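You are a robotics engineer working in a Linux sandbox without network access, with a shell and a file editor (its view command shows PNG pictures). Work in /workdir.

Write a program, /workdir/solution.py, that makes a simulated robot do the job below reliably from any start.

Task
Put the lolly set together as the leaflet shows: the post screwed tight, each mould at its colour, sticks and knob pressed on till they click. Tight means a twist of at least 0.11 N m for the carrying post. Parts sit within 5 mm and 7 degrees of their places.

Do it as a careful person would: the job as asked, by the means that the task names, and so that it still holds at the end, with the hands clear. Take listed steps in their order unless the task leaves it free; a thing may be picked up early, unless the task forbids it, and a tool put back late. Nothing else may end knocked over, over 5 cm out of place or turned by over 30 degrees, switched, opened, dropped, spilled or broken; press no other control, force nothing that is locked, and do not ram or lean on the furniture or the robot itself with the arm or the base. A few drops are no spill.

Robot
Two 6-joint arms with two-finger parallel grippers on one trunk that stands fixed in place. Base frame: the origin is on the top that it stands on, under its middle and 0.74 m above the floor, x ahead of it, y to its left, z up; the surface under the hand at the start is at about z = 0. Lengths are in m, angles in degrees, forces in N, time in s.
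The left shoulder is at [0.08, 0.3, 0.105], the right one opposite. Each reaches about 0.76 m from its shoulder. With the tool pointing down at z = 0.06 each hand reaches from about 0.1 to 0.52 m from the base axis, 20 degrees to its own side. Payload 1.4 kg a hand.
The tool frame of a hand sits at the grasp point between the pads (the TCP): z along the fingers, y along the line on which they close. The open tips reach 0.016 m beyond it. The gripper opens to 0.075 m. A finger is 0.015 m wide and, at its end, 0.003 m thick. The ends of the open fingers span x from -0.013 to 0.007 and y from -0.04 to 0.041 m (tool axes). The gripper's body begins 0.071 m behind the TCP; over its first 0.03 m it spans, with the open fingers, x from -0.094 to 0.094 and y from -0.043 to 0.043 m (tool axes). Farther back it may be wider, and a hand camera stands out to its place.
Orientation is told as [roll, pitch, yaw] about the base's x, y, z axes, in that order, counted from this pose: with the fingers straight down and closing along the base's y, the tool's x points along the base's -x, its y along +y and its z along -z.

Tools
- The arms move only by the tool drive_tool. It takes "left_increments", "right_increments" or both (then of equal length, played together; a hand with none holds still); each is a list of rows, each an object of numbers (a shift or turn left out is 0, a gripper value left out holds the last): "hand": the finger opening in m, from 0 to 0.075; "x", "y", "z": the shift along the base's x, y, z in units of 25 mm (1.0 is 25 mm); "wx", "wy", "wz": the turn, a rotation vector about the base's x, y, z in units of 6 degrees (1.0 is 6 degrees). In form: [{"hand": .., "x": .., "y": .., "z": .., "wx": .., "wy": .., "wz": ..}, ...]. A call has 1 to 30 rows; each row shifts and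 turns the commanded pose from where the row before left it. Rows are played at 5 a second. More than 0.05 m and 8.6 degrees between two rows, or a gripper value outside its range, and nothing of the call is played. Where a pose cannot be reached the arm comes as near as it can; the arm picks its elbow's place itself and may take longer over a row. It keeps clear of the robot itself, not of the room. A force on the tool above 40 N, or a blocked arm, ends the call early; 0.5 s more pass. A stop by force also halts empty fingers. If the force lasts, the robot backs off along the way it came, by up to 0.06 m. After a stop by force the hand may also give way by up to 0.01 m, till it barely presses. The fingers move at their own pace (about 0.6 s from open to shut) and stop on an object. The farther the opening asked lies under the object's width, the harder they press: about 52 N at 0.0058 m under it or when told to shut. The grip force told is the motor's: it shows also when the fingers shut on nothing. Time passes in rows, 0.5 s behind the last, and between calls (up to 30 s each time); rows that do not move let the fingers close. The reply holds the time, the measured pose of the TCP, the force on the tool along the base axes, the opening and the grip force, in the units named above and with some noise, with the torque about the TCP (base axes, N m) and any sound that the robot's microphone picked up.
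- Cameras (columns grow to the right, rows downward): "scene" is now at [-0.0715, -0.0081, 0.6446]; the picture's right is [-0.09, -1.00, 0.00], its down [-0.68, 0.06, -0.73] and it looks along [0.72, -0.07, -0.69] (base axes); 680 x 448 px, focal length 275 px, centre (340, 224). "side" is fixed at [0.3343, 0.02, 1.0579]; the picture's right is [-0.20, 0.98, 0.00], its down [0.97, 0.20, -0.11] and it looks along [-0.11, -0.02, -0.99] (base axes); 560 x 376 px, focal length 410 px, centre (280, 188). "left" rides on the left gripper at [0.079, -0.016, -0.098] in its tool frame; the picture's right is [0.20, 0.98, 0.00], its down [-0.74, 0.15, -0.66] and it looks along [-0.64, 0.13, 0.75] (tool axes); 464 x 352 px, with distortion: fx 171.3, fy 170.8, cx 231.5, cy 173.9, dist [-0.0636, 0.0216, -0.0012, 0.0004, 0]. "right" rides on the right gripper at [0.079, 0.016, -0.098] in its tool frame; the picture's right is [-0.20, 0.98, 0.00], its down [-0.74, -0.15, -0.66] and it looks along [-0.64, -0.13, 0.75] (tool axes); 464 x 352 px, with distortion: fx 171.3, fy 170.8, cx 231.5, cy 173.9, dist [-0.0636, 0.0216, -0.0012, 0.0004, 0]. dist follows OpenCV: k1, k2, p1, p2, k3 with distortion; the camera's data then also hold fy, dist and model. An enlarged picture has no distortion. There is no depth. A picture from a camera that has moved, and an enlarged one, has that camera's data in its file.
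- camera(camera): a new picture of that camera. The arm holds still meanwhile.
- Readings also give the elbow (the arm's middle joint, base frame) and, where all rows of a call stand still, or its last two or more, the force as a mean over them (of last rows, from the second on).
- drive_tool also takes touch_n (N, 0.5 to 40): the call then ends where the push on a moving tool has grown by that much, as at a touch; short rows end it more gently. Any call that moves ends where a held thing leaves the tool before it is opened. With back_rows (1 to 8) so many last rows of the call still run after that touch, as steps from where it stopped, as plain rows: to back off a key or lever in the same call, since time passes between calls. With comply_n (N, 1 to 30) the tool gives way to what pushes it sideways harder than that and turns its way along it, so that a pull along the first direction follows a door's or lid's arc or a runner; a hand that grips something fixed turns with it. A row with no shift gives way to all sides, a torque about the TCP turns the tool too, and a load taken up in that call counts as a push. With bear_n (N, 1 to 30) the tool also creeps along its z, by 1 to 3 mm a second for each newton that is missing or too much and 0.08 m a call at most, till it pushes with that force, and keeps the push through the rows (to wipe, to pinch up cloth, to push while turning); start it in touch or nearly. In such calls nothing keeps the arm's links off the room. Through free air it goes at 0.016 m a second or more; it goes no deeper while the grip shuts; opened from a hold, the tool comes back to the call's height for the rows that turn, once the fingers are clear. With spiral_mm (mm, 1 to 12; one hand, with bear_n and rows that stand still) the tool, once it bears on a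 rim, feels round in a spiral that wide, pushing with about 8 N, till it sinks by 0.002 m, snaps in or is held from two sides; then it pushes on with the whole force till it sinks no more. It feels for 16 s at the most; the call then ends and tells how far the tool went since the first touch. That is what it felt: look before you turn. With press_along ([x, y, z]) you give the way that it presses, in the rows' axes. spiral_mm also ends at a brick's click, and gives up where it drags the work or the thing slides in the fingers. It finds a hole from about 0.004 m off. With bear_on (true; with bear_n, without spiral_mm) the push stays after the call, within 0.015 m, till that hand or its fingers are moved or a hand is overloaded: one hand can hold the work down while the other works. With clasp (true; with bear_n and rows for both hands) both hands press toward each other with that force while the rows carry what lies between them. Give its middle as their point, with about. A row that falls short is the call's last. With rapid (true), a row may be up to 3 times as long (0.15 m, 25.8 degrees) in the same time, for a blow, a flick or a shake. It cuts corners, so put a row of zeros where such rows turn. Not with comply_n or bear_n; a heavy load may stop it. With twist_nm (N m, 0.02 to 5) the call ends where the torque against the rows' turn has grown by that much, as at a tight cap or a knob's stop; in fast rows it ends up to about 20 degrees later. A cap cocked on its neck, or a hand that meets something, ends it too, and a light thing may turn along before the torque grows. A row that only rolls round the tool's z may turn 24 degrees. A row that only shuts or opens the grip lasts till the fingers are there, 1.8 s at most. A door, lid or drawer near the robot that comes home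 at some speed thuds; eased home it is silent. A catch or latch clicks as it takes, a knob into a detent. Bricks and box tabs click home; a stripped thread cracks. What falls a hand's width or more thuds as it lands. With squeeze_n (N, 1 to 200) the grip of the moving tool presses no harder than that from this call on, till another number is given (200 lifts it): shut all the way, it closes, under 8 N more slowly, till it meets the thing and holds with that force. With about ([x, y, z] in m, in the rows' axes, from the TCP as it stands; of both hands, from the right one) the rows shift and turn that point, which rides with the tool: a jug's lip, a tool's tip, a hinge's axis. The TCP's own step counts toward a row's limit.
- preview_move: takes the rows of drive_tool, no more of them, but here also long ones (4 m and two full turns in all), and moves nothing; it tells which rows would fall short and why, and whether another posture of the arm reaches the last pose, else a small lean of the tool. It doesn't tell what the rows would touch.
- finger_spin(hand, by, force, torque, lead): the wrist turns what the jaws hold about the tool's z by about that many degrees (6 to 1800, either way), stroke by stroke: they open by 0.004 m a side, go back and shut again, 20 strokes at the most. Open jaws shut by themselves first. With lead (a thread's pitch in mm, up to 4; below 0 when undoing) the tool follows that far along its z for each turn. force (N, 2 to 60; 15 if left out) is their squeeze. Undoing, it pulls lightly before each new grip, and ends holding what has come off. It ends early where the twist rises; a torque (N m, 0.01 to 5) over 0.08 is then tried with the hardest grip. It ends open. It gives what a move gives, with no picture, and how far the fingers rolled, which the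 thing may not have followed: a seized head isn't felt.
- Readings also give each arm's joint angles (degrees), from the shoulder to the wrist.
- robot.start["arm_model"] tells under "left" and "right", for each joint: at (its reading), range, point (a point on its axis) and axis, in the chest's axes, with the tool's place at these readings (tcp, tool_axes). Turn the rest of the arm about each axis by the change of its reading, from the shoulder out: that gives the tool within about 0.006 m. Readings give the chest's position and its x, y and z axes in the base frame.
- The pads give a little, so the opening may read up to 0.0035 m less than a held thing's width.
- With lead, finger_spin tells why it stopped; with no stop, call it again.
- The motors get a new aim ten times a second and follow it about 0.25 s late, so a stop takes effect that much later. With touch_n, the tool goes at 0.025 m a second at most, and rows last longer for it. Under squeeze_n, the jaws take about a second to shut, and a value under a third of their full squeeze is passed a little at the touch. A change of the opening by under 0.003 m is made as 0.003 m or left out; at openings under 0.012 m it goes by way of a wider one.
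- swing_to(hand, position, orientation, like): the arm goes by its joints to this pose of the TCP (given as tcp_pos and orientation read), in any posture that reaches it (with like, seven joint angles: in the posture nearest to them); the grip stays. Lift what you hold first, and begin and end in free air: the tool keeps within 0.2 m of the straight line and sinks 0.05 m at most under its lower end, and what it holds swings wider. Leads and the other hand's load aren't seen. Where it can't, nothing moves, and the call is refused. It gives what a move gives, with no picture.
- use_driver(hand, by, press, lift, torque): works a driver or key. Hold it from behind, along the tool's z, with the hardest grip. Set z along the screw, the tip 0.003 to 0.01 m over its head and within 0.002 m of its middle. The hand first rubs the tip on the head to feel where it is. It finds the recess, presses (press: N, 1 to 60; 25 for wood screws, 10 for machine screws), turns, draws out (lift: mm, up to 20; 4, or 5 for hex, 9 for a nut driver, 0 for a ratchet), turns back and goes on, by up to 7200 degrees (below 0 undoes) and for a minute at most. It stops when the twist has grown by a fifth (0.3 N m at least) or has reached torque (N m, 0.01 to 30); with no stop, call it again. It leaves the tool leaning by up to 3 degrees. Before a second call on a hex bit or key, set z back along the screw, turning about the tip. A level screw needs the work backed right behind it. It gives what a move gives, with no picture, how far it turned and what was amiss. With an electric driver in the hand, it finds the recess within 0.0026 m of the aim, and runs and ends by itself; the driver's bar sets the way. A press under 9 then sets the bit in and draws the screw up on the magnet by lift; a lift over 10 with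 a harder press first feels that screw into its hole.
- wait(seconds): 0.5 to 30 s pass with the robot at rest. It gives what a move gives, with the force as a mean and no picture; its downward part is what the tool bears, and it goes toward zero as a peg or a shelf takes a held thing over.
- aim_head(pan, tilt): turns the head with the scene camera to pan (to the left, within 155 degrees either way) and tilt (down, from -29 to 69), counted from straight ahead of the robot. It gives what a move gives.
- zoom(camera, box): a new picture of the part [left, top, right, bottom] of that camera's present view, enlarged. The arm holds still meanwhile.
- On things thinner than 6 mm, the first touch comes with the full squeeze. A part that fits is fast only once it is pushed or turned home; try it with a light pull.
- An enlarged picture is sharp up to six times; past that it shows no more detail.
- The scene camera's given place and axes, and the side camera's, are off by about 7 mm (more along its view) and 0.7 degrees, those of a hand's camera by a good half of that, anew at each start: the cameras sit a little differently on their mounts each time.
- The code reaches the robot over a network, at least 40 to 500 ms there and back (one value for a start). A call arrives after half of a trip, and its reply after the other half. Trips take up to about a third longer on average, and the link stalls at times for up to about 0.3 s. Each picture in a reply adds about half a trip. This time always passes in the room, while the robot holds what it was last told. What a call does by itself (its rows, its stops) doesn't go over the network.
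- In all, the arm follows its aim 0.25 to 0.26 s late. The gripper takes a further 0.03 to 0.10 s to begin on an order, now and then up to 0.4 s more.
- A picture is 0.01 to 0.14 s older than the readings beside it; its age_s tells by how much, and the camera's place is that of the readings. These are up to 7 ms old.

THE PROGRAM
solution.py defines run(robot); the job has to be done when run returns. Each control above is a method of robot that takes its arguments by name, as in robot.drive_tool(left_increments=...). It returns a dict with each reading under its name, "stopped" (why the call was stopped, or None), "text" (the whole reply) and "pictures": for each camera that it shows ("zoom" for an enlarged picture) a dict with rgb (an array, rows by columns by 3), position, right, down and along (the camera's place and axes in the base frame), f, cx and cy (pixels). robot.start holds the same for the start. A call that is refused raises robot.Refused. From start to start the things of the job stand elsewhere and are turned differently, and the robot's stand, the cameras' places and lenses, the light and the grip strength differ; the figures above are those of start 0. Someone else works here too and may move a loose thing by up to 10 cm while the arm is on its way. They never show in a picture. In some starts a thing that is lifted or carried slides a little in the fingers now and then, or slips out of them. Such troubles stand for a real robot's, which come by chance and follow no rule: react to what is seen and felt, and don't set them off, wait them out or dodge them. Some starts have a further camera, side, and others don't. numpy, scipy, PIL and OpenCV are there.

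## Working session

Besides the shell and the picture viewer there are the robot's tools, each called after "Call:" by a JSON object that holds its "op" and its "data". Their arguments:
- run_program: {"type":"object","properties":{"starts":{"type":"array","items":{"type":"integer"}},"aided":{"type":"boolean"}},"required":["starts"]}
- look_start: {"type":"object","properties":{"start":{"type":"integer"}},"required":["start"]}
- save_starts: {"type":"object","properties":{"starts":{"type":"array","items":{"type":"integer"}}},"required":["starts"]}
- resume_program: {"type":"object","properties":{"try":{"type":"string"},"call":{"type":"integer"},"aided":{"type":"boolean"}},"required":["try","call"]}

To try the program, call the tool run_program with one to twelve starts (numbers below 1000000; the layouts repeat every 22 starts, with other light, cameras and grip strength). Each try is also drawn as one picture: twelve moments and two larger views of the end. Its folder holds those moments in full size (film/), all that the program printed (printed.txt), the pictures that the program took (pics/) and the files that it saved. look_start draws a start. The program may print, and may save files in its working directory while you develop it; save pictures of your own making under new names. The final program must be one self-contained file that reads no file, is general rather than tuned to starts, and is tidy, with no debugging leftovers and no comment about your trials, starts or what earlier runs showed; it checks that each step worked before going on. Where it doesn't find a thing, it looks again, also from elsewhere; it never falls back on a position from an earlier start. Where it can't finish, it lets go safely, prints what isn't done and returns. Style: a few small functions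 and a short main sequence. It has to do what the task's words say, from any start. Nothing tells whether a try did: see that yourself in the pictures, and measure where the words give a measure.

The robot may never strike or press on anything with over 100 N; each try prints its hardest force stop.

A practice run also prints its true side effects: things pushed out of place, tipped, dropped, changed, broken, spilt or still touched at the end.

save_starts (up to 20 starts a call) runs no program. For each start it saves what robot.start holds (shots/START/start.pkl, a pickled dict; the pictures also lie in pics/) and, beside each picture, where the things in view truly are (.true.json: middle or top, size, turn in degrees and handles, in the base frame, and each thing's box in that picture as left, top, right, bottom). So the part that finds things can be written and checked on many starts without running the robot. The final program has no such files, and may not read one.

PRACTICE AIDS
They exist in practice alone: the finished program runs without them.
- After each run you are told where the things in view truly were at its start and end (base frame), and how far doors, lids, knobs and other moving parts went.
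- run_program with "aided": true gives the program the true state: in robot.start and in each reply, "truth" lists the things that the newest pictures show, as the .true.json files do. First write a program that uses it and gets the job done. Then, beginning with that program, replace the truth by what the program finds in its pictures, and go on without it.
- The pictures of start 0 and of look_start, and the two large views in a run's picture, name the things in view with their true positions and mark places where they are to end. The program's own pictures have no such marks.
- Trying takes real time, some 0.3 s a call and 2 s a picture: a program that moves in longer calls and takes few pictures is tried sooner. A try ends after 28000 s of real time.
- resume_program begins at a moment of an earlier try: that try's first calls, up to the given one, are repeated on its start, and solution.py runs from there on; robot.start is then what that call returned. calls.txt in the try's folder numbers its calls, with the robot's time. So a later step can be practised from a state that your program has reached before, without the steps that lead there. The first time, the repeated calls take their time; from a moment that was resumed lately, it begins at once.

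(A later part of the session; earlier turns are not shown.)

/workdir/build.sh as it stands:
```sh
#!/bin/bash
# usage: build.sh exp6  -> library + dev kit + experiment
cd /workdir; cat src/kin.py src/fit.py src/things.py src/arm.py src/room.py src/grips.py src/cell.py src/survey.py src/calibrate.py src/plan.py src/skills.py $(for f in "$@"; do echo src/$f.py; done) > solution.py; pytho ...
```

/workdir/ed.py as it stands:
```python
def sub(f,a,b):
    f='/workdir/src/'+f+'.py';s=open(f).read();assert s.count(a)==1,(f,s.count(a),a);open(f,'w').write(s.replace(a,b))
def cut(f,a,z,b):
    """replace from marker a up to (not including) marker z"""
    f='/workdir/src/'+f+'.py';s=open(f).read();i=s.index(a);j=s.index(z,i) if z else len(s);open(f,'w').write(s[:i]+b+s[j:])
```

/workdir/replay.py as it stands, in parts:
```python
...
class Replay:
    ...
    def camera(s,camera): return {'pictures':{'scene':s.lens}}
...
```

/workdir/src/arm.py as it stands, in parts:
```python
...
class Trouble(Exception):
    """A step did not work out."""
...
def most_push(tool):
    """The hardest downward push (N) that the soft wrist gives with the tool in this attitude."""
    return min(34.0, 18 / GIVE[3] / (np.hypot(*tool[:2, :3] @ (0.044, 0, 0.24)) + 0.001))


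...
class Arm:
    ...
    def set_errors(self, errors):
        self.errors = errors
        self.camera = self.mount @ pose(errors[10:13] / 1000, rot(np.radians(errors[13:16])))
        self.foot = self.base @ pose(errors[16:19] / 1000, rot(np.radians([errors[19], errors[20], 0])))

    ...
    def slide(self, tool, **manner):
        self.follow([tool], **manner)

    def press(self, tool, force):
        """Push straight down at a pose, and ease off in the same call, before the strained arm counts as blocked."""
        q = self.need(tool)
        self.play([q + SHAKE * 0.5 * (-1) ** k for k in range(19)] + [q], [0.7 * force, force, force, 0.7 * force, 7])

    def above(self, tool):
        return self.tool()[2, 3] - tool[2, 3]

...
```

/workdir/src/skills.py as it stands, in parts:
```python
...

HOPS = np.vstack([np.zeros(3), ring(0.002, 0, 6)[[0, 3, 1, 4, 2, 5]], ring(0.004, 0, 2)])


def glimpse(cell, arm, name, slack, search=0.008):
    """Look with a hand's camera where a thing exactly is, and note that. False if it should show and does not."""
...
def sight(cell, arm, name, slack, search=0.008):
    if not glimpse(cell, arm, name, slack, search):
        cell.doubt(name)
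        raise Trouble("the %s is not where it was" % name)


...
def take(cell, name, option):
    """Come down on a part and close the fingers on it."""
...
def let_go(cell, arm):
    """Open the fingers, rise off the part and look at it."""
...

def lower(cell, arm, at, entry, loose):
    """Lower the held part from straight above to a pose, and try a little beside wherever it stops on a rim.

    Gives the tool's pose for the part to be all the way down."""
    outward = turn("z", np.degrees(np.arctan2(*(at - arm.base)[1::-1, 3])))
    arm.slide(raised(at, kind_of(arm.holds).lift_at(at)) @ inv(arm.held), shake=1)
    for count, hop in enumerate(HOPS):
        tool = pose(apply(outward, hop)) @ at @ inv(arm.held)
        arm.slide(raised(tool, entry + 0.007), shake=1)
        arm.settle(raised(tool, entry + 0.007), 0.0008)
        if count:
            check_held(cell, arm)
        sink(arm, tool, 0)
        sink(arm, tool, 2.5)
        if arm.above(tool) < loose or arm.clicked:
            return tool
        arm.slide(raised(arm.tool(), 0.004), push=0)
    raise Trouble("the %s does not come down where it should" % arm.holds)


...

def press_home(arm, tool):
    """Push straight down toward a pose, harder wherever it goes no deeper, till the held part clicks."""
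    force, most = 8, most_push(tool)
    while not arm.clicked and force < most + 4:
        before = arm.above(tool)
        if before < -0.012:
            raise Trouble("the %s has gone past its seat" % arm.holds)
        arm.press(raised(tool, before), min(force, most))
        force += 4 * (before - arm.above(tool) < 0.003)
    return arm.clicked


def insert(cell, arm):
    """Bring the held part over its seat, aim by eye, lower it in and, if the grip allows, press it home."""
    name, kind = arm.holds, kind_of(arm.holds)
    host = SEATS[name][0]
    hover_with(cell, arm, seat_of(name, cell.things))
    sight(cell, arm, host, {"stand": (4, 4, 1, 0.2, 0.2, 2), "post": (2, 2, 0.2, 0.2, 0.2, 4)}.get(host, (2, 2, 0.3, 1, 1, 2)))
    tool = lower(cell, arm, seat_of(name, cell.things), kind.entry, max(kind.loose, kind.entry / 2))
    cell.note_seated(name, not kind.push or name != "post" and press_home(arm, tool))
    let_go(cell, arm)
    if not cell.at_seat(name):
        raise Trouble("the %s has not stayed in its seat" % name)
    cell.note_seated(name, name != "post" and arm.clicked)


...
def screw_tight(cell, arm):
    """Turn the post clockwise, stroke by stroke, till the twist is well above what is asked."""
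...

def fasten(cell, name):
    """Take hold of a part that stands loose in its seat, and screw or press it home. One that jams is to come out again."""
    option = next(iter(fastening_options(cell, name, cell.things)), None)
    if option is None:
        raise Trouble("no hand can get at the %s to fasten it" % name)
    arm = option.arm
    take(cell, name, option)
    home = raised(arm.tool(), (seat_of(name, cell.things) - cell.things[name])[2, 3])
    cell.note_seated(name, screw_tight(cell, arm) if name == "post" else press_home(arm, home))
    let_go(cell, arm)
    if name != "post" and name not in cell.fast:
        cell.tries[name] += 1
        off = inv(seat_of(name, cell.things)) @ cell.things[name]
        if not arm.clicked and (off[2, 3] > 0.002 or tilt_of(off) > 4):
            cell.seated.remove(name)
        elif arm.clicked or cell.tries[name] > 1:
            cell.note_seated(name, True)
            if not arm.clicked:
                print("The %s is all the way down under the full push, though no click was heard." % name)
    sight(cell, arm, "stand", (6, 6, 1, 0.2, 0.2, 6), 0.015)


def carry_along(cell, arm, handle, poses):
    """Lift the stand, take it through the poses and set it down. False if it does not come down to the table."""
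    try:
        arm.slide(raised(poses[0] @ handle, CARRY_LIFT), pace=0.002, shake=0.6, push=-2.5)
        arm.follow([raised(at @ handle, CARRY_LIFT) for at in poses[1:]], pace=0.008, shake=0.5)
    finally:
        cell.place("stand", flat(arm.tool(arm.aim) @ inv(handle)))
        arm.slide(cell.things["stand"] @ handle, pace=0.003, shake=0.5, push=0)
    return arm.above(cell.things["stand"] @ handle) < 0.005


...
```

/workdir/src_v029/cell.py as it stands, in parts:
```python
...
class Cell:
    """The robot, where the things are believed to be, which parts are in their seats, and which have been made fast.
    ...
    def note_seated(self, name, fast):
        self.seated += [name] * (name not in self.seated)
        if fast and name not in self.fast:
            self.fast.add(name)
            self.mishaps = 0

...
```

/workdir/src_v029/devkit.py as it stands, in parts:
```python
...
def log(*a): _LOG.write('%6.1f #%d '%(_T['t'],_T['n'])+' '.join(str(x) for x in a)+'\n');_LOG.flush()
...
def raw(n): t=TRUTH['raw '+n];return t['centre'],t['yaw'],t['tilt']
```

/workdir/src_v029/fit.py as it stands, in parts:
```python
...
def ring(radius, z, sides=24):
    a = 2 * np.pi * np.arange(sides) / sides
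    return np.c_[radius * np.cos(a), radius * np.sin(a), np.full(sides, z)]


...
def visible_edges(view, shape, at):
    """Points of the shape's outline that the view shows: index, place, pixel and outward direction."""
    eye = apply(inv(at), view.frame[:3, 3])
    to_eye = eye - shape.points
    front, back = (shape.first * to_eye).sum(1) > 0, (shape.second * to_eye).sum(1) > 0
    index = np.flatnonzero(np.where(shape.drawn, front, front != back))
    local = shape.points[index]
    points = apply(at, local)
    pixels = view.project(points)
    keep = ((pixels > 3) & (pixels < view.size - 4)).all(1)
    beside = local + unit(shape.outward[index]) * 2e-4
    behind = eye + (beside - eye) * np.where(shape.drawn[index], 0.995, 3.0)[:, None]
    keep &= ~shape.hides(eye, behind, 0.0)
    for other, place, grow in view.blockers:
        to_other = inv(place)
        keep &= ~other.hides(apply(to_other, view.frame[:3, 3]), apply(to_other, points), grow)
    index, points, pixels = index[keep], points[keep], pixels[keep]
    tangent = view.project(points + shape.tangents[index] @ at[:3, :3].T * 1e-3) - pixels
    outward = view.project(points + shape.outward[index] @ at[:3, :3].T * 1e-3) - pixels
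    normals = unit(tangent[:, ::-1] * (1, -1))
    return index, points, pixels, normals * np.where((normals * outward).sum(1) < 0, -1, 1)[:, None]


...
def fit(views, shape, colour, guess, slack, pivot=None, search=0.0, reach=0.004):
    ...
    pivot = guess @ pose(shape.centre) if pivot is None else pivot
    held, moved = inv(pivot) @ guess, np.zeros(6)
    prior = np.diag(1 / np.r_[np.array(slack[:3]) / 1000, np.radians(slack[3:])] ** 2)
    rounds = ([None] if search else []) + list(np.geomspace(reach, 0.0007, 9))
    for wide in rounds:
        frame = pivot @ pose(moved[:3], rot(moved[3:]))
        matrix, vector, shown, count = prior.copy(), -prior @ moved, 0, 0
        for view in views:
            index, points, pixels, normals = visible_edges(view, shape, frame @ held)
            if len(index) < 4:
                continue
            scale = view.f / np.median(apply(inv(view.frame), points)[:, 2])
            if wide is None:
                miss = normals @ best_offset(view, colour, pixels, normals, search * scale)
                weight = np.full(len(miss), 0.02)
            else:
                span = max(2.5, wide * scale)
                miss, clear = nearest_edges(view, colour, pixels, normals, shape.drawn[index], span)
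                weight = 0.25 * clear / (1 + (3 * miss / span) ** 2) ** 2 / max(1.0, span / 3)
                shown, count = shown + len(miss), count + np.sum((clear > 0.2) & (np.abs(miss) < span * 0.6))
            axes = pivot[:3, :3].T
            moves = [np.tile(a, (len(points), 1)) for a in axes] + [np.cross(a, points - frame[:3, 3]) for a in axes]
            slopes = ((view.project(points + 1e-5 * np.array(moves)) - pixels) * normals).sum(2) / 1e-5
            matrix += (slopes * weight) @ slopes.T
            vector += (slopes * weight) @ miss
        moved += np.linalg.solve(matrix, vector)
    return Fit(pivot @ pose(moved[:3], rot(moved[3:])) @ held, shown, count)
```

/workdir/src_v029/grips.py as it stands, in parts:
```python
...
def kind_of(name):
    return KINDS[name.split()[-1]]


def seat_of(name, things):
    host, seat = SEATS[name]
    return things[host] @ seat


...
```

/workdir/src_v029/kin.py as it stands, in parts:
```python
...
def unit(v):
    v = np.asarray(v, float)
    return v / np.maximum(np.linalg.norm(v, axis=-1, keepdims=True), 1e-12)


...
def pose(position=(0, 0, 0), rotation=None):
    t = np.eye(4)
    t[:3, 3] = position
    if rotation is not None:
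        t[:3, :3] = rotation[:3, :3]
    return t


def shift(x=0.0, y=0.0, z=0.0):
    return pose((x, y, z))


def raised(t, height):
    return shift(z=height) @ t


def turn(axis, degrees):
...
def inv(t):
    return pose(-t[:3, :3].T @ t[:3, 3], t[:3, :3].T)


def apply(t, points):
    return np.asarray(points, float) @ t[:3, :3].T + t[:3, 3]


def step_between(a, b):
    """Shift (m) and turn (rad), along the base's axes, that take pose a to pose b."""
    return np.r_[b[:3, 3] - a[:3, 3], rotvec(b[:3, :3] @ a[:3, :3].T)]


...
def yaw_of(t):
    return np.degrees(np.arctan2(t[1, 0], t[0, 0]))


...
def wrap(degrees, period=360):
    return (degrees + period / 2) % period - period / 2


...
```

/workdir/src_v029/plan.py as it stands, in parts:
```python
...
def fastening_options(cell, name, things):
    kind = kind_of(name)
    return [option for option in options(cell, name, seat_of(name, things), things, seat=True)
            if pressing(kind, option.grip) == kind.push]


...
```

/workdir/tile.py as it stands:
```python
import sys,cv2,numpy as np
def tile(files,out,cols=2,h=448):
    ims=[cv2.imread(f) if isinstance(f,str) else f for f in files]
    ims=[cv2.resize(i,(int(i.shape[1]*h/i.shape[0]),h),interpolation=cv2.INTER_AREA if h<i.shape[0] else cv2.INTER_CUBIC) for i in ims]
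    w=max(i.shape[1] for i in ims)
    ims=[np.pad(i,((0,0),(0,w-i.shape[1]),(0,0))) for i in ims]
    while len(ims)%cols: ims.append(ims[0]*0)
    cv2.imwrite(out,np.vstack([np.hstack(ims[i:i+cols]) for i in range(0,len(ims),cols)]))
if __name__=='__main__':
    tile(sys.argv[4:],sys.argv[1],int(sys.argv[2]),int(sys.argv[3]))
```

```bash
cd /workdir && for r in 029_start222:purple 027_start49:blue; do R=${r%:*}; c=${r#*:}; n=$(grep -n "press_home False" runs/$R/log.txt | awk -F: -v r=$R '{print $1}' | tail -n +$([ $c = blue ] && echo 3 || echo 1) | head -1); echo == $R; sed -n "$((n-32)),$((n+30))p" runs/$R/log.txt | grep -v " slid \|route\|SINK" | sed 's/  */ /g; s/\[ /[/g' | cut -c7-140 | head -32; done
```

```text
== 029_start222
 #1052 > DELIVER right:purple stick
 #1053 fit hand1 stand pic 172 share 1.00 n 301/301 moved [-0.0 0.0 -0.0 | -0.0 0.0 0.0] vs truth 
 #1053 > INSERT right:purple stick
 #1059 fit hand21 purple stick pic 173 share 0.75 n 138/185 moved [0.8 -0.4 0.4 | -0.1 -0.5 -0.2] vs truth 
 #1060 fit hand1 purple mould pic 174 share 0.72 n 80/111 moved [1.8 1.8 0.2 | -0.6 0.4 0.0] vs truth 
 #1060 > LOWER right:purple stick (257.5 2.7 94.2 y-22.2 t0.7) 0.0560 0.0450
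 #1085 < lower (253.6 -5.7 111.0 y-114.4 t110.0) 103.6s
 #1085 > PRESS_HOME right:purple stick (253.6 -5.7 111.0 y-114.4 t110.0)
 #1088 < press_home False 33.9s
 #1088 > LET_GO right:purple stick
 #1093 fit hand1 purple stick pic 175 share 0.77 n 111/145 moved [0.5 0.4 -0.9 | 3.1 -1.5 -0.8] vs truth 
 #1093 > FASTEN purple stick
 #1093 > TAKE purple stick right tilt20 w24 cost0.6
 #1096 fit hand1 purple stick pic 176 share 0.94 n 113/120 moved [-0.0 -0.6 -1.0 | 0.5 -0.1 0.5] vs truth 
 #1099 fit hand1 purple stick pic 177 share 0.93 n 110/118 moved [-0.2 0.4 -0.2 | 0.1 0.1 0.1] vs truth 
 #1101 > PRESS_HOME right:purple stick (258.1 0.1 119.2 y-111.9 t156.4)
 #1109 < press_home False 91.2s
 #1109 > LET_GO right:purple stick
 #1114 fit hand1 purple stick pic 178 share 0.86 n 103/120 moved [-5.3 -3.8 -3.5 | -3.8 -1.3 0.9] vs truth 
 #1115 fit hand1 stand pic 179 share 1.00 n 203/203 moved [-0.1 -0.4 0.1 | 0.0 0.0 -0.1] vs truth 
 #1115 > FETCH purple stick
 #1115 > BEST_STATION [purple stick blue stick green stick]
 #1115 > TAKE purple stick right tilt25 w24 cost1.2
 #1118 fit hand1 purple stick pic 180 share 0.85 n 103/121 moved [0.3 -0.4 -0.1 | -0.2 0.0 -0.1] vs truth 
 #1121 fit hand1 purple stick pic 181 share 0.82 n 103/125 moved [-0.3 1.1 0.0 | 0.1 0.1 0.1] vs truth 
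 #1124 > LIFT_OUT right:purple stick
 #1127 fit hand21 purple stick pic 182 share 0.36 n 56/156 moved [0.7 0.5 -0.6 | 0.3 -0.3 -0.1] vs truth 
 #1127 > LAY_ASIDE right:purple stick
== 027_start49
 #1051 fit hand1 purple stick pic 163 share 0.84 n 100/119 moved [0.1 -0.6 0.3 | 0.3 0.7 0.4] vs truth [-14.5 6.0 0.1 | 0.5 1.1 -0.1]
 #1051 > FETCH blue stick
 #1051 > BEST_STATION [blue stick green stick]
 #1051 > TAKE blue stick left tilt75 w12 cost8.6
 #1057 fit hand1 blue stick pic 164 share 0.97 n 86/89 moved [-0.4 -1.0 0.0 | -0.2 0.8 0.1] vs truth [-13.0 3.0 -0.6 | -0.0 0.8 1.3]
 #1060 fit hand1 blue stick pic 165 share 0.00 n 0/0 moved [0.0 0.0 0.0 | 0.0 0.0 0.0] vs truth [-13.0 3.0 -0.6 | -0.0 0.8 1.3]
 #1063 > LIFT_OUT left:blue stick
 #1067 fit hand14 blue stick pic 166 share 0.68 n 133/196 moved [-0.1 -0.7 0.1 | 0.1 0.1 0.3] vs truth [-12.2 1.9 1.4 | -0.2 0.9 0.4]
 #1067 > DELIVER left:blue stick
 #1068 fit hand2 stand pic 167 share 0.00 n 0/0 moved [0.0 0.0 0.0 | 0.0 0.0 0.0] vs truth [-14.1 6.1 0.0 | 0.0 0.0 0.4]
 #1068 > INSERT left:blue stick
 #1074 fit hand14 blue stick pic 168 share 0.75 n 147/196 moved [-0.6 1.4 -0.0 | 0.0 0.0 -0.3] vs truth [-14.3 3.4 1.1 | -0.0 0.0 -0.1
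 #1075 fit hand1 blue mould pic 169 share 0.91 n 42/46 moved [-0.6 0.3 -0.0 | 0.0 -0.0 -0.0] vs truth [-15.3 5.8 -0.0 | 0.0 -0.0 0.3]
 #1075 > LOWER left:blue stick (331.7 -76.2 94.0 y-74.7 t0.0) 0.0560 0.0450
 #1085 < lower (329.7 -68.0 120.3 y104.7 t104.9) 36.4s
 #1085 > PRESS_HOME left:blue stick (329.7 -68.0 120.3 y104.7 t104.9)
 #1088 < press_home False 24.3s
 #1088 > LET_GO left:blue stick
 #1090 REPLY drive_tool None {'heard': 'snap'}
 #1093 fit hand1 blue stick pic 170 share 0.97 n 112/116 moved [-0.9 -1.8 -7.0 | 1.5 0.5 0.1] vs truth [-14.5 5.1 -0.6 | 1.0 0.3 -0.3]
 #1093 > FASTEN blue stick
 #1093 > TAKE blue stick right tilt45 w24 cost1.5
 #1101 fit hand1 blue stick pic 171 share 0.85 n 111/131 moved [1.0 0.2 0.6 | 1.2 0.9 -0.1] vs truth [-13.5 5.3 -0.1 | 2.2 1.1 -0.4]
 #1104 fit hand1 blue stick pic 172 share 0.73 n 91/125 moved [0.8 -0.2 0.0 | 0.0 0.1 -0.2] vs truth [-12.7 5.1 -0.1 | 2.3 1.2 -0.6]
 #1106 > PRESS_HOME right:blue stick (333.6 -78.1 119.0 y-166.9 t135.4)
 #1111 < press_home False 37.4s
 #1111 > LET_GO right:blue stick
 #1116 fit hand1 blue stick pic 173 share 0.83 n 110/132 moved [-1.1 0.9 -0.5 | -0.5 0.0 0.3] vs truth [-13.6 6.0 0.5 | 1.7 0.8 -0.0]
 #1117 fit hand1 stand pic 174 share 0.93 n 65/70 moved [0.2 -0.5 0.4 | 0.0 -0.0 -0.1] vs truth [-14.9 5.6 0.4 | 0.0 -0.0 0.3]
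 #1117 > FASTEN blue stick
 #1117 > TAKE blue stick right tilt45 w24 cost1.5
 #1120 fit hand1 blue stick pic 175 share 0.83 n 110/132 moved [0.8 0.7 -0.0 | 1.3 0.6 0.3] vs truth [-13.7 5.7 0.5 | 1.3 0.6 -0.5]
```

```bash
cd /workdir && R=runs/029_start222; python tile.py /tmp/t.png 3 300 $R/d173* $R/d174* $R/d175* $R/d177* $R/d178* $R/d182*; sed -n '/#1085 > PRESS_HOME/q;p' $R/log.txt | tail -24 | sed 's/  */ /g; s/\[ /[/g' | cut -c7-95 | grep slid | sed -n '1,3p;12,22p'
```

```text
 #1061 slid r z183 [-0.0 -0.5 -1.8 | -0.2 0.2 0.0] F[-0.2 -0.9 -0.7] M[0.01 -0.02 0.01] d
 #1062 slid r z174 [1.1 0.3 3.5 | 0.3 -0.4 0.2] F[-0.4 0.3 -0.6] M[0.01 -0.05 -0.01] dq[0
 #1067 slid r z164 [0.9 0.8 4.2 | 0.4 -0.4 -0.1] F[-0.8 -0.7 -0.1] M[0.02 0.05 0.04] dq[-
 #1076 slid r z138 [1.5 0.8 4.1 | 0.4 -0.4 -0.3] F[0.4 0.6 0.6] M[0.01 -0.01 0.02] dq[-0.
 #1077 slid r z135 [1.7 0.6 3.5 | 0.5 -0.3 -0.4] F[0.1 -0.3 -0.7] M[-0.01 0.01 -0.01] dq[
 #1078 slid r z131 [1.5 0.7 3.3 | 0.4 -0.3 -0.4] F[0.1 0. 1.2] M[0.01 0.05 0. ] dq[-0.02 
 #1079 slid r z128 [1.9 0.7 3.9 | 0.4 -0.3 -0.3] F[-1.2 -0.4 -0.4] M[0.03 0. 0. ] dq[0.16
 #1080 slid r z125 [1.6 0.9 3.0 | 0.4 -0.2 -0.2] F[-0.3 0. 0.7] M[0. 0. -0.01] dq[0.13 -0
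 #1081 slid r z121 [1.8 1.0 4.2 | 0.5 -0.3 -0.3] F[0.3 -0.3 0.9] M[-0.01 0.02 -0.02] dq[0
 #1082 slid r z118 [2.4 1.0 4.4 | 0.4 -0.4 -0.3] F[0.5 0. 1.7] M[-0.03 0. 0. ] dq[0.12 0.
 #1083 slid r z115 [2.2 1.1 4.4 | 0.6 -0.5 -0.4] F[-0.9 -0.1 1.5] M[-0.04 0.04 0.02] dq[-
 #1084 slid r z113 [2.5 1.8 6.7 | 1.0 -0.8 -0.1] F[-0.6 -0.5 1.2] M[-0.01 -0.02 0.03] dq[
 #1085 slid r z112 [1.4 2.2 6.3 | 1.1 -0.7 -0.1] F[-0.3 -0.1 3.4] M[0.02 0.02 -0.03] dq[-
```

View /tmp/t.png

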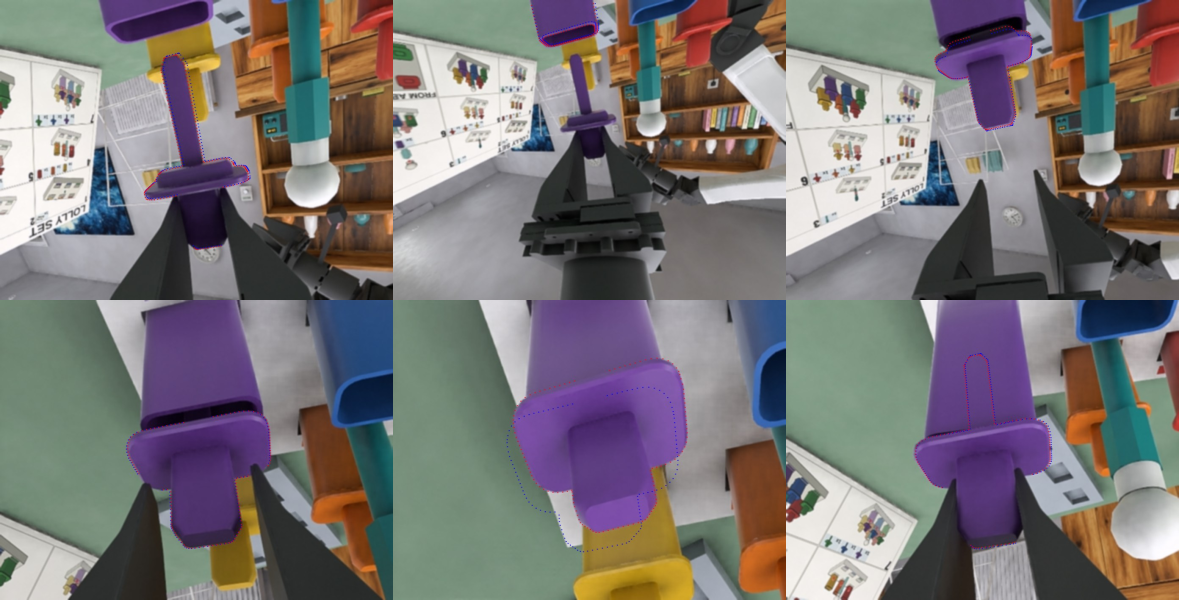

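```bash
cd /workdir && cat > src/exp16.py <<'E'

def resumed(robot,errors,side,name):
    robot.start=dict(robot.start,pictures={s:robot.camera(camera=s)['pictures'][s] for s in ('left','right')})
    cell=Cell(robot);arm=cell.arms[side=='right'];arm.set_errors(np.array(errors));arm.holds=name
    return cell,arm
def rel(robot,name):
    robot.camera(camera='right');s,m=raw(name+' stick'),raw(name+' mould');return 'stick %s y%.0f t%.0f mould %s y%.0f t%.0f'%(np.array(s[0])*1000,s[1],s[2],np.array(m[0])*1000,m[1],m[2])
def state(arm,tool): e=step_between(tool,arm.tool());return 'h%.1f lat[%.1f %.1f] F%s'%(e[2]*1000,e[0]*1000,e[1]*1000,np.array(arm.reply[arm.side+'_wrist_force']))
OFF=(-4,0)
def _run(robot):
    cell,arm=resumed(robot,[0.31,0.01,-0.11,1.83,1.3,3.33,0.04,0.03,0.3,-1.06,3.97,0.65,-3.69,-0.25,-0.26,-0.26,1.67,-3.18,-2.9,-0.03,-0.7],'right','orange stick')
    tool=pose((0.3379,-0.0164,0.1169),arm.tool()[:3,:3])
    t=shift(OFF[0]/1000,OFF[1]/1000)@tool;log('OFFSET',OFF)
    arm.slide(raised(t,0.048),shake=1,push=0)
    for h in range(40,-1,-5):
        arm.slide(raised(t,h/1000),pace=0.002,shake=0.8);log('   aim',h,state(arm,tool),rel(robot,'orange'))
        if arm.above(raised(t,h/1000))>0.008: break
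    for force in (3,6):
        arm.slide(raised(t,arm.above(t)),shake=0.6,push=force);log('   off push',force,state(arm,tool),rel(robot,'orange'),arm.clicked)
    for _ in range(2):
        arm.slide(raised(tool,arm.above(tool)),shake=1,push=0);log('   centred',state(arm,tool),rel(robot,'orange'),arm.clicked)
    for force in (2,4,8,12,16,20):
        for _ in range(3):
            before=arm.above(tool);arm.slide(raised(tool,before-0.002),shake=0.6,push=force);log('   push',force,state(arm,tool),rel(robot,'orange'),arm.clicked)
            if arm.clicked: return
            if before-arm.above(tool)<0.002: break
E
./build.sh main devkit expkit exp16
```

```text
(no output)
```

Call:
{"op": "resume_program", "data": {"try": "029_start232", "call": 575, "aided": true}}

```text
start 232: the program ran to its end; ended at 1420 s after 33 calls; force stops 0; side effects: ls stick orange is still touched; picture: runs/032_start232/film.png
truly, at the start (base frame, m): lolly stand middle [0.393, -0.015, 0.023], turned 96.0 degrees; red lolly mould middle [0.4, 0.245, 0.049], turned -90.0 degrees; orange lolly mould middle [0.278, 0.208, 0.044], turned -91.0 degrees; yellow lolly mould middle [0.4, 0.319, 0.049], turned -90.0 degrees; green lolly mould middle [0.32, 0.245, 0.049], turned -90.0 degrees; blue lolly mould middle [0.4, 0.171, 0.049], turned -90.0 degrees; purple lolly mould middle [0.32, 0.319, 0.049], turned -90.0 degrees; carrying post middle [0.448, -0.31, 0.072], turned -90.0 degrees; ball knob middle [0.448, -0.22, 0.056], turned -90.0 degrees; red lolly stick middle [0.285, -0.339, 0.056], turned -90.0 degrees; orange lolly stick middle [0.365, -0.339, 0.056], turned -90.0 degrees; yellow lolly stick middle [0.196, -0.131, 0.02], turned -59.0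 degrees; green lolly stick middle [0.365, -0.265, 0.056], turned -90.0 degrees; blue lolly stick middle [0.285, -0.265, 0.056], turned -90.0 degrees; purple lolly stick middle [0.365, -0.191, 0.056], turned -90.0 degrees; tall drainer middle [0.37, -0.265, 0.032], turned -90.0 degrees
truly, at the end (base frame, m): lolly stand middle [0.387, -0.015, 0.023], turned 90.0 degrees; red lolly mould middle [0.347, -0.086, 0.05], turned -91.0 degrees; orange lolly mould middle [0.347, -0.014, 0.05], turned -90.0 degrees; yellow lolly mould middle [0.347, 0.058, 0.05], turned -90.0 degrees; green lolly mould middle [0.319, 0.245, 0.049], turned -90.0 degrees; blue lolly mould middle [0.399, 0.171, 0.049], turned -90.0 degrees; purple lolly mould middle [0.319, 0.319, 0.049], turned -90.0 degrees; carrying post middle [0.387, -0.015, 0.102], turned -86.0 degrees; ball knob middle [0.387, -0.015, 0.182], turned -27.0 degrees; red lolly stick middle [0.284, -0.339, 0.056], turned -90.0 degrees; orange lolly stick middle [0.345, -0.015, 0.086], turned -90.0 degrees; yellow lolly stick middle [0.347, 0.057, 0.086], turned 90.0 degrees; green lolly stick middle [0.364, -0.265, 0.056], turned -90.0 degrees; blue lolly stick middle [0.284, -0.265, 0.056], turned -90.0 degrees; purple lolly stick middle [0.365, -0.191, 0.056], turned -90.0 degrees; tall drainer middle [0.369, -0.265, 0.032], turned -90.0 degrees
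```

```bash
cd /workdir && sed -i 's/^OFF=.*/OFF=(0,-6)/' src/exp16.py && ./build.sh main devkit expkit exp16
```

```text
(no output)
```

Call:
{"op": "resume_program", "data": {"try": "029_start232", "call": 575, "aided": true}}

```text
start 232: the program ran to its end; ended at 1426 s after 37 calls; force stops 0; side effects: ls stick orange is still touched; picture: runs/033_start232/film.png
truly, at the start (base frame, m): lolly stand middle [0.393, -0.015, 0.023], turned 96.0 degrees; red lolly mould middle [0.4, 0.245, 0.049], turned -90.0 degrees; orange lolly mould middle [0.278, 0.208, 0.044], turned -91.0 degrees; yellow lolly mould middle [0.4, 0.319, 0.049], turned -90.0 degrees; green lolly mould middle [0.32, 0.245, 0.049], turned -90.0 degrees; blue lolly mould middle [0.4, 0.171, 0.049], turned -90.0 degrees; purple lolly mould middle [0.32, 0.319, 0.049], turned -90.0 degrees; carrying post middle [0.448, -0.31, 0.072], turned -90.0 degrees; ball knob middle [0.448, -0.22, 0.056], turned -90.0 degrees; red lolly stick middle [0.285, -0.339, 0.056], turned -90.0 degrees; orange lolly stick middle [0.365, -0.339, 0.056], turned -90.0 degrees; yellow lolly stick middle [0.196, -0.131, 0.02], turned -59.0 degrees; green lolly stick middle [0.365, -0.265, 0.056], turned -90.0 degrees; blue lolly stick middle [0.285, -0.265, 0.056], turned -90.0 degrees; purple lolly stick middle [0.365, -0.191, 0.056], turned -90.0 degrees; tall drainer middle [0.37, -0.265, 0.032], turned -90.0 degrees
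truly, at the end (base frame, m): lolly stand middle [0.387, -0.015, 0.023], turned 90.0 degrees; red lolly mould middle [0.347, -0.086, 0.05], turned -91.0 degrees; orange lolly mould middle [0.346, -0.014, 0.05], turned -90.0 degrees; yellow lolly mould middle [0.347, 0.058, 0.05], turned -90.0 degrees; green lolly mould middle [0.319, 0.245, 0.049], turned -90.0 degrees; blue lolly mould middle [0.399, 0.171, 0.049], turned -90.0 degrees; purple lolly mould middle [0.319, 0.319, 0.049], turned -90.0 degrees; carrying post middle [0.387, -0.015, 0.102], turned -86.0 degrees; ball knob middle [0.387, -0.015, 0.182], turned -27.0 degrees; red lolly stick middle [0.284, -0.339, 0.056], turned -90.0 degrees; orange lolly stick middle [0.346, -0.015, 0.085], turned -90.0 degrees; yellow lolly stick middle [0.347, 0.057, 0.086], turned 90.0 degrees; green lolly stick middle [0.364, -0.265, 0.056], turned -90.0 degrees; blue lolly stick middle [0.284, -0.265, 0.056], turned -90.0 degrees; purple lolly stick middle [0.365, -0.191, 0.056], turned -90.0 degrees; tall drainer middle [0.369, -0.265, 0.032], turned -90.0 degrees
```

```bash
cd /workdir; for r in 032 033; do sed 's/  */ /g; s/\[ /[/g' runs/${r}_start232/log.txt | grep -v " slid " | cut -c7-190; done
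```

```text
2 OFFSET (-4, 0)
 #5 aim 40 h41.4 lat[-3.6 0.3] F[0. 0.9 1. ] stick [342. -13. 127.] y-90 t1 mould [347. -14. 50.] y-90 t0
 #7 aim 35 h37.4 lat[-3.3 0.4] F[0.3 0.2 0.4] stick [343. -13. 122.] y-90 t1 mould [347. -14. 50.] y-90 t0
 #9 aim 30 h32.2 lat[-3.3 0.0] F[0.7 -0.6 -0.6] stick [343. -13. 117.] y-90 t1 mould [347. -14. 50.] y-90 t0
 #11 aim 25 h27.0 lat[-3.5 0.3] F[0.5 1.4 0.4] stick [342. -13. 112.] y-90 t1 mould [347. -14. 50.] y-90 t0
 #13 aim 20 h22.4 lat[-3.2 0.1] F[-0.3 -1.1 -0.4] stick [343. -13. 107.] y-90 t1 mould [347. -14. 50.] y-90 t0
 #15 aim 15 h15.9 lat[-4.0 0.6] F[0.2 -0.5 -0.6] stick [342. -13. 101.] y-90 t1 mould [347. -14. 50.] y-90 t0
 #17 aim 10 h13.1 lat[-3.4 0.6] F[0.6 0.5 0.4] stick [343. -12. 98.] y-90 t1 mould [347. -14. 50.] y-90 t0
 #19 aim 5 h7.9 lat[-3.6 1.0] F[-0.1 1.5 -0.2] stick [343. -12. 93.] y-90 t1 mould [347. -14. 50.] y-90 t0
 #21 aim 0 h7.8 lat[-2.3 1.3] F[-1. -1. 0.5] stick [344. -12. 93.] y-90 t2 mould [348. -14. 50.] y-90 t1
 #23 off push 3 h6.9 lat[-4.7 -1.4] F[0.2 0.4 2.5] stick [341. -15. 92.] y-90 t1 mould [346. -15. 50.] y-90 t1 False
 #25 off push 6 h6.0 lat[-6.2 -0.4] F[-1.3 -1.5 6.5] stick [341. -15. 92.] y-90 t1 mould [346. -15. 50.] y-90 t2 False
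 #27 centred h8.2 lat[-0.8 -0.6] F[-0.8 -0.5 -0.7] stick [344. -13. 93.] y-89 t1 mould [348. -15. 50.] y-90 t0 False
 #29 centred h8.3 lat[-1.1 0.2] F[-0.3 -0.6 -0.9] stick [345. -13. 93.] y-89 t1 mould [348. -15. 50.] y-90 t0 False
 #31 push 2 h4.0 lat[-2.8 -1.6] F[-0.7 1.4 1.2] stick [343. -15. 89.] y-90 t0 mould [346. -15. 50.] y-90 t3 False
 #32 REPLY drive_tool None {'heard': 'snap'}
 #33 push 2 h0.8 lat[-1.8 -1.2] F[-0.1 0.2 3.5] stick [345. -15. 86.] y-90 t3 mould [347. -14. 50.] y-90 t2 True
 #33 END real 96s
2 OFFSET (0, -6)
 #5 aim 40 h40.8 lat[0.4 -5.6] F[-0.4 0.1 0.2] stick [346. -19. 126.] y-90 t1 mould [347. -14. 50.] y-90 t0
 #7 aim 35 h36.3 lat[-0.1 -5.4] F[0. -0.7 -0.2] stick [346. -19. 121.] y-90 t1 mould [347. -14. 50.] y-90 t0
 #9 aim 30 h32.8 lat[-0.1 -4.5] F[0.2 0.9 -0.2] stick [346. -18. 118.] y-90 t1 mould [347. -14. 50.] y-90 t0
 #11 aim 25 h26.9 lat[0.3 -5.2] F[0.4 0. 1. ] stick [346. -18. 112.] y-90 t1 mould [347. -14. 50.] y-90 t0
 #13 aim 20 h21.8 lat[0.1 -5.1] F[0.6 0.1 -0.2] stick [346. -18. 107.] y-89 t1 mould [347. -14. 50.] y-90 t0
 #15 aim 15 h17.1 lat[0.9 -4.5] F[-0.4 0.1 -0.2] stick [347. -18. 102.] y-90 t1 mould [347. -14. 50.] y-90 t0
 #17 aim 10 h11.6 lat[0.7 -3.9] F[0.6 -0.9 0.1] stick [347. -17. 97.] y-90 t1 mould [347. -14. 50.] y-90 t0
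 #19 aim 5 h8.1 lat[1.1 -4.4] F[0.5 1.8 1. ] stick [347. -17. 93.] y-90 t2 mould [347. -14. 50.] y-90 t0
 #21 aim 0 h4.6 lat[1.3 -3.7] F[-0.3 -0.7 0.2] stick [347. -17. 90.] y-89 t1 mould [348. -15. 50.] y-90 t1
 #23 off push 3 h4.1 lat[0.3 -4.4] F[-0.1 1.9 2. ] stick [346. -17. 90.] y-90 t1 mould [347. -16. 50.] y-90 t1 False
 #25 off push 6 h3.1 lat[-0.7 -3.8] F[-0.4 -0.6 3.7] stick [346. -17. 90.] y-90 t1 mould [347. -16. 50.] y-90 t1 False
 #27 centred h4.1 lat[0.1 -1.6] F[-1. -2.5 0.4] stick [346. -16. 89.] y-90 t1 mould [347. -15. 50.] y-90 t0 False
 #29 centred h4.5 lat[0.1 -0.7] F[-0.8 -2.1 -1.6] stick [346. -15. 89.] y-90 t1 mould [347. -14. 50.] y-90 t1 False
 #31 push 2 h4.0 lat[0.0 -0.6] F[0.8 0.9 3.3] stick [346. -15. 89.] y-90 t1 mould [347. -14. 50.] y-90 t0 False
 #33 push 4 h3.1 lat[0.0 -1.2] F[0.9 -0.2 4.3] stick [346. -15. 89.] y-90 t1 mould [347. -14. 50.] y-90 t0 False
 #35 push 8 h1.3 lat[-1.1 -0.3] F[-0.6 -0.1 8. ] stick [346. -15. 88.] y-90 t1 mould [347. -14. 50.] y-90 t0 False
 #36 REPLY drive_tool None {'heard': 'snap'}
 #37 push 12 h-2.6 lat[-1.8 -0.8] F[-0.2 0.7 11.7] stick [346. -15. 85.] y-90 t1 mould [346. -14. 50.] y-90 t1 True
 #37 END real 123s
```

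```bash
cd /workdir && python - <<'E'
from ed import *
cut('skills','def press_home(arm, tool):','def insert(cell, arm):','''def press_home(arm, tool):
    """Push straight down toward a pose, harder wherever it goes no deeper, till the held part clicks.

    Near the end it may stand on the rim, so there it is eased before each push, and set over the middle or a little beside."""
    force, most, aim, hops = 8, most_push(tool), tool, itertools.cycle(hops_about(arm, tool))
    while not arm.clicked and force < most + 4:
        before = arm.above(tool)
        if before < -0.012:
            raise Trouble("the %s has gone past its seat" % arm.holds)
        if 0.002 < before < 0.01:
            aim = next(hops) @ tool
            arm.slide(raised(aim, before + 0.002), shake=1, push=0)
        if not arm.clicked:
            arm.press(raised(aim, before), min(force, most))
        force += 4 * (before - arm.above(tool) < 0.003)
    return arm.clicked


''')
sub('skills','''HOPS = np.vstack([np.zeros(3), ring(0.002, 0, 6)[[0, 3, 1, 4, 2, 5]], ring(0.004, 0, 2)])


''','''
''')
sub('skills','''def lower(cell, arm, at, entry, loose):''','''def hops_about(arm, at):
    """Small level shifts, none at first, to try for a hole with."""
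    outward = turn("z", np.degrees(np.arctan2(*(at - arm.base)[1::-1, 3])))
    return [pose(hop) for hop in apply(outward, np.vstack([np.zeros(3), ring(0.002, 0, 6)[[0, 3, 1, 4, 2, 5]], ring(0.004, 0, 2)]))]


def lower(cell, arm, at, entry, loose):''')
sub('skills','''    outward = turn("z", np.degrees(np.arctan2(*(at - arm.base)[1::-1, 3])))
    arm.slide(raised(at, kind_of''','''    arm.slide(raised(at, kind_of''')
sub('skills','''    for count, hop in enumerate(HOPS):
        tool = pose(apply(outward, hop)) @ at @ inv(arm.held)''','''    for count, hop in enumerate(hops_about(arm, at)):
        tool = hop @ at @ inv(arm.held)''')
cut('skills','def fasten(cell, name):','def carry_along(','''def fasten(cell, name):
    """Take hold of a part that stands loose in its seat, and screw or press it home."""
    option, seat = next(iter(fastening_options(cell, name, cell.things)), None), seat_of(name, cell.things)
    if option is None:
        raise Trouble("no hand can get at the %s to fasten it" % name)
    arm, yaw = option.arm, yaw_of(inv(seat) @ cell.things[name])
    cell.things[name] = cell.things[name] @ turn("z", wrap(yaw, 360 / kind_of(name).copies) - yaw)
    take(cell, name, option)
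    cell.note_seated(name, screw_tight(cell, arm) if name == "post" else press_home(arm, seat @ option.hold))
    let_go(cell, arm)
    if name != "post":
        cell.tries[name] += 1
        down = cell.tries[name] > 2 and (inv(seat) @ cell.things[name])[2, 3] < 0.0015
        cell.note_seated(name, arm.clicked or down)
        if down and not arm.clicked:
            print("The %s is all the way down under the full push, though no click was heard." % name)
    sight(cell, arm, "stand", (6, 6, 1, 0.2, 0.2, 6), 0.015)


''')
E
grep -n "def wrap" -A3 src/kin.py; grep -n "HOPS" src/*.py | grep -v exp; grep -c "left the tool" runs/02[0-9]_*/log.txt | grep -v ":0"; grep -h "slid in the\|shifted in the" runs/02[5-9]_*/log.txt | wc -l;  ls runs/*/v*.pkl | wc -l
```

```text
93:def wrap(degrees, period=360):
94-    return (degrees + period / 2) % period - period / 2
95-
96-
runs/029_start232/log.txt:2
runs/029_start238/log.txt:2
32
2049
```

```bash
cd /workdir && cp -r src src_v030 && python - <<'E'
from ed import *
sub('fit','''    """Points of the shape's outline that the view shows: index, place, pixel and outward direction."""''','''    """Points of the shape's outline that the view shows: index, place, pixel, outward direction and worth.

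    Those on an edge that is seen end on crowd together, and are worth little."""''')
sub('fit','''    return index, points, pixels, normals * np.where((normals * outward).sum(1) < 0, -1, 1)[:, None]''','''    across = np.linalg.norm(np.cross(unit(to_eye[index]), shape.tangents[index]), axis=1)
    return index, points, pixels, normals * np.where((normals * outward).sum(1) < 0, -1, 1)[:, None], np.minimum(across / 0.45, 1)''')
sub('fit',"index, points, pixels, normals = visible_edges(view, shape, frame @ held)","index, points, pixels, normals, worth = visible_edges(view, shape, frame @ held)")
sub('fit',"weight = np.full(len(miss), 0.02)","weight = 0.02 * worth")
sub('fit',"weight = 0.25 * clear /","weight = 0.25 * worth * clear /")
sub('fit',"shown, count = shown + len(miss), count + np.sum((clear > 0.2) & (np.abs(miss) < span * 0.6))","shown, count = shown + worth.sum(), count + worth @ ((clear > 0.2) & (np.abs(miss) < span * 0.6))")
E
cat dev.py; cat sv3.py | head -30; grep -n "def unit" -A3 src/kin.py
```

```text
import sys,pickle,glob,json
from tile import tile
def lib(*names):
    g={}
    for n in names: exec(compile(open(f'/workdir/src/{n}.py').read(),f'/workdir/src/{n}.py','exec'),g)
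    return g
def draw(g,view,items,k=2):
    import cv2,numpy as np
    im=cv2.resize(np.clip(view.rgb,0,255).astype('u1')[:,:,::-1],None,fx=k,fy=k,interpolation=cv2.INTER_CUBIC)
    for shape,at,col in items:
        for p in g['visible_edges'](view,shape,at)[2]: cv2.circle(im,tuple(np.round(((p+.5)*k-.5)*16).astype(int)),16,col,-1,cv2.LINE_AA,4)
    return im
from replay import *
g=lib('kin','fit','things','arm','room','grips','cell','survey','calibrate','plan','skills','main');globals().update(g)
src=open('src/devkit.py').read();exec(src[src.index('def true_name'):src.index('def note_truth')])
def P(t): return '(%.0f %.0f %.0f y%.0f t%.0f)'%(*t[:3,3]*1000,yaw_of(t),tilt_of(t))
def setup(run):
    R=Replay(run);cell=Cell(R)
    for a in cell.arms:
        a.aim=a.park;a.joints=(lambda a=a:a.park)
    cell.head=Head(R);return R,cell
def truth_of(st):
    T={}
    for k in (st%22,st%22+22):
        try: T.update({true_name(n):true_pose(t) for n,t in truth(k).items() if true_name(n) in SHAPES})
        except FileNotFoundError: pass
    return T
def overlay(view,items):
    im=np.ascontiguousarray(np.clip(view.rgb,0,255).astype('u1')[:,:,::-1])
    for shape,at,col in items:
        for p in visible_edges(view,shape,at)[2]: cv2.circle(im,tuple(np.round(p*16).astype(int)),14,col,-1,cv2.LINE_AA,4)
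    return im
def check(run):
    R,cell=setup(run);t=time.time();survey(cell);T=truth_of(R.st);c=lambda n,at:apply(at,SHAPES[n].centre)
    off={n:(c(n,cell.things[n])-c(n,T[n]))*1000 for n in T if n in cell.things};med=np.median(list(off.values()),0)
    bad=['%s %s %s'%(n,(off[n]-med).round().astype(int),P(cell.things[n])) for n in off if np.abs(off[n]-med).max()>(6.5 if n!='low rack' else 8) or abs(abs(tilt_of(cell.things[n])-90)-abs(tilt_of(T[n])-90))>25]
    print(run,'%.0fs'%(time.time()-t),R.n,'off',med.round(),'MISSING',[n for n in RACKS+ORDER if n not in cell.things],'BAD',bad,'DOUBT',{n:f and round(f.share,2) for n,f in cell.doubts.items()},flush=True)
    w=cell.head.look(TABLE,0);w.blockers=[]
    cv2.imwrite(f'/tmp/sv_{run}.jpg',overlay(w,[(SHAPES[n],at,(0,0,255)) for n,at in cell.things.items() if n!='counter']))
    pickle.dump((cell.things,cell.head.fix),open(f'/tmp/sv_{run}.pkl','wb'))
if __name__=='__main__':
    for r in (sys.argv[1:] or RUNS): check(r)
19:def unit(v):
20-    v = np.asarray(v, float)
21-    return v / np.maximum(np.linalg.norm(v, axis=-1, keepdims=True), 1e-12)
22-
```

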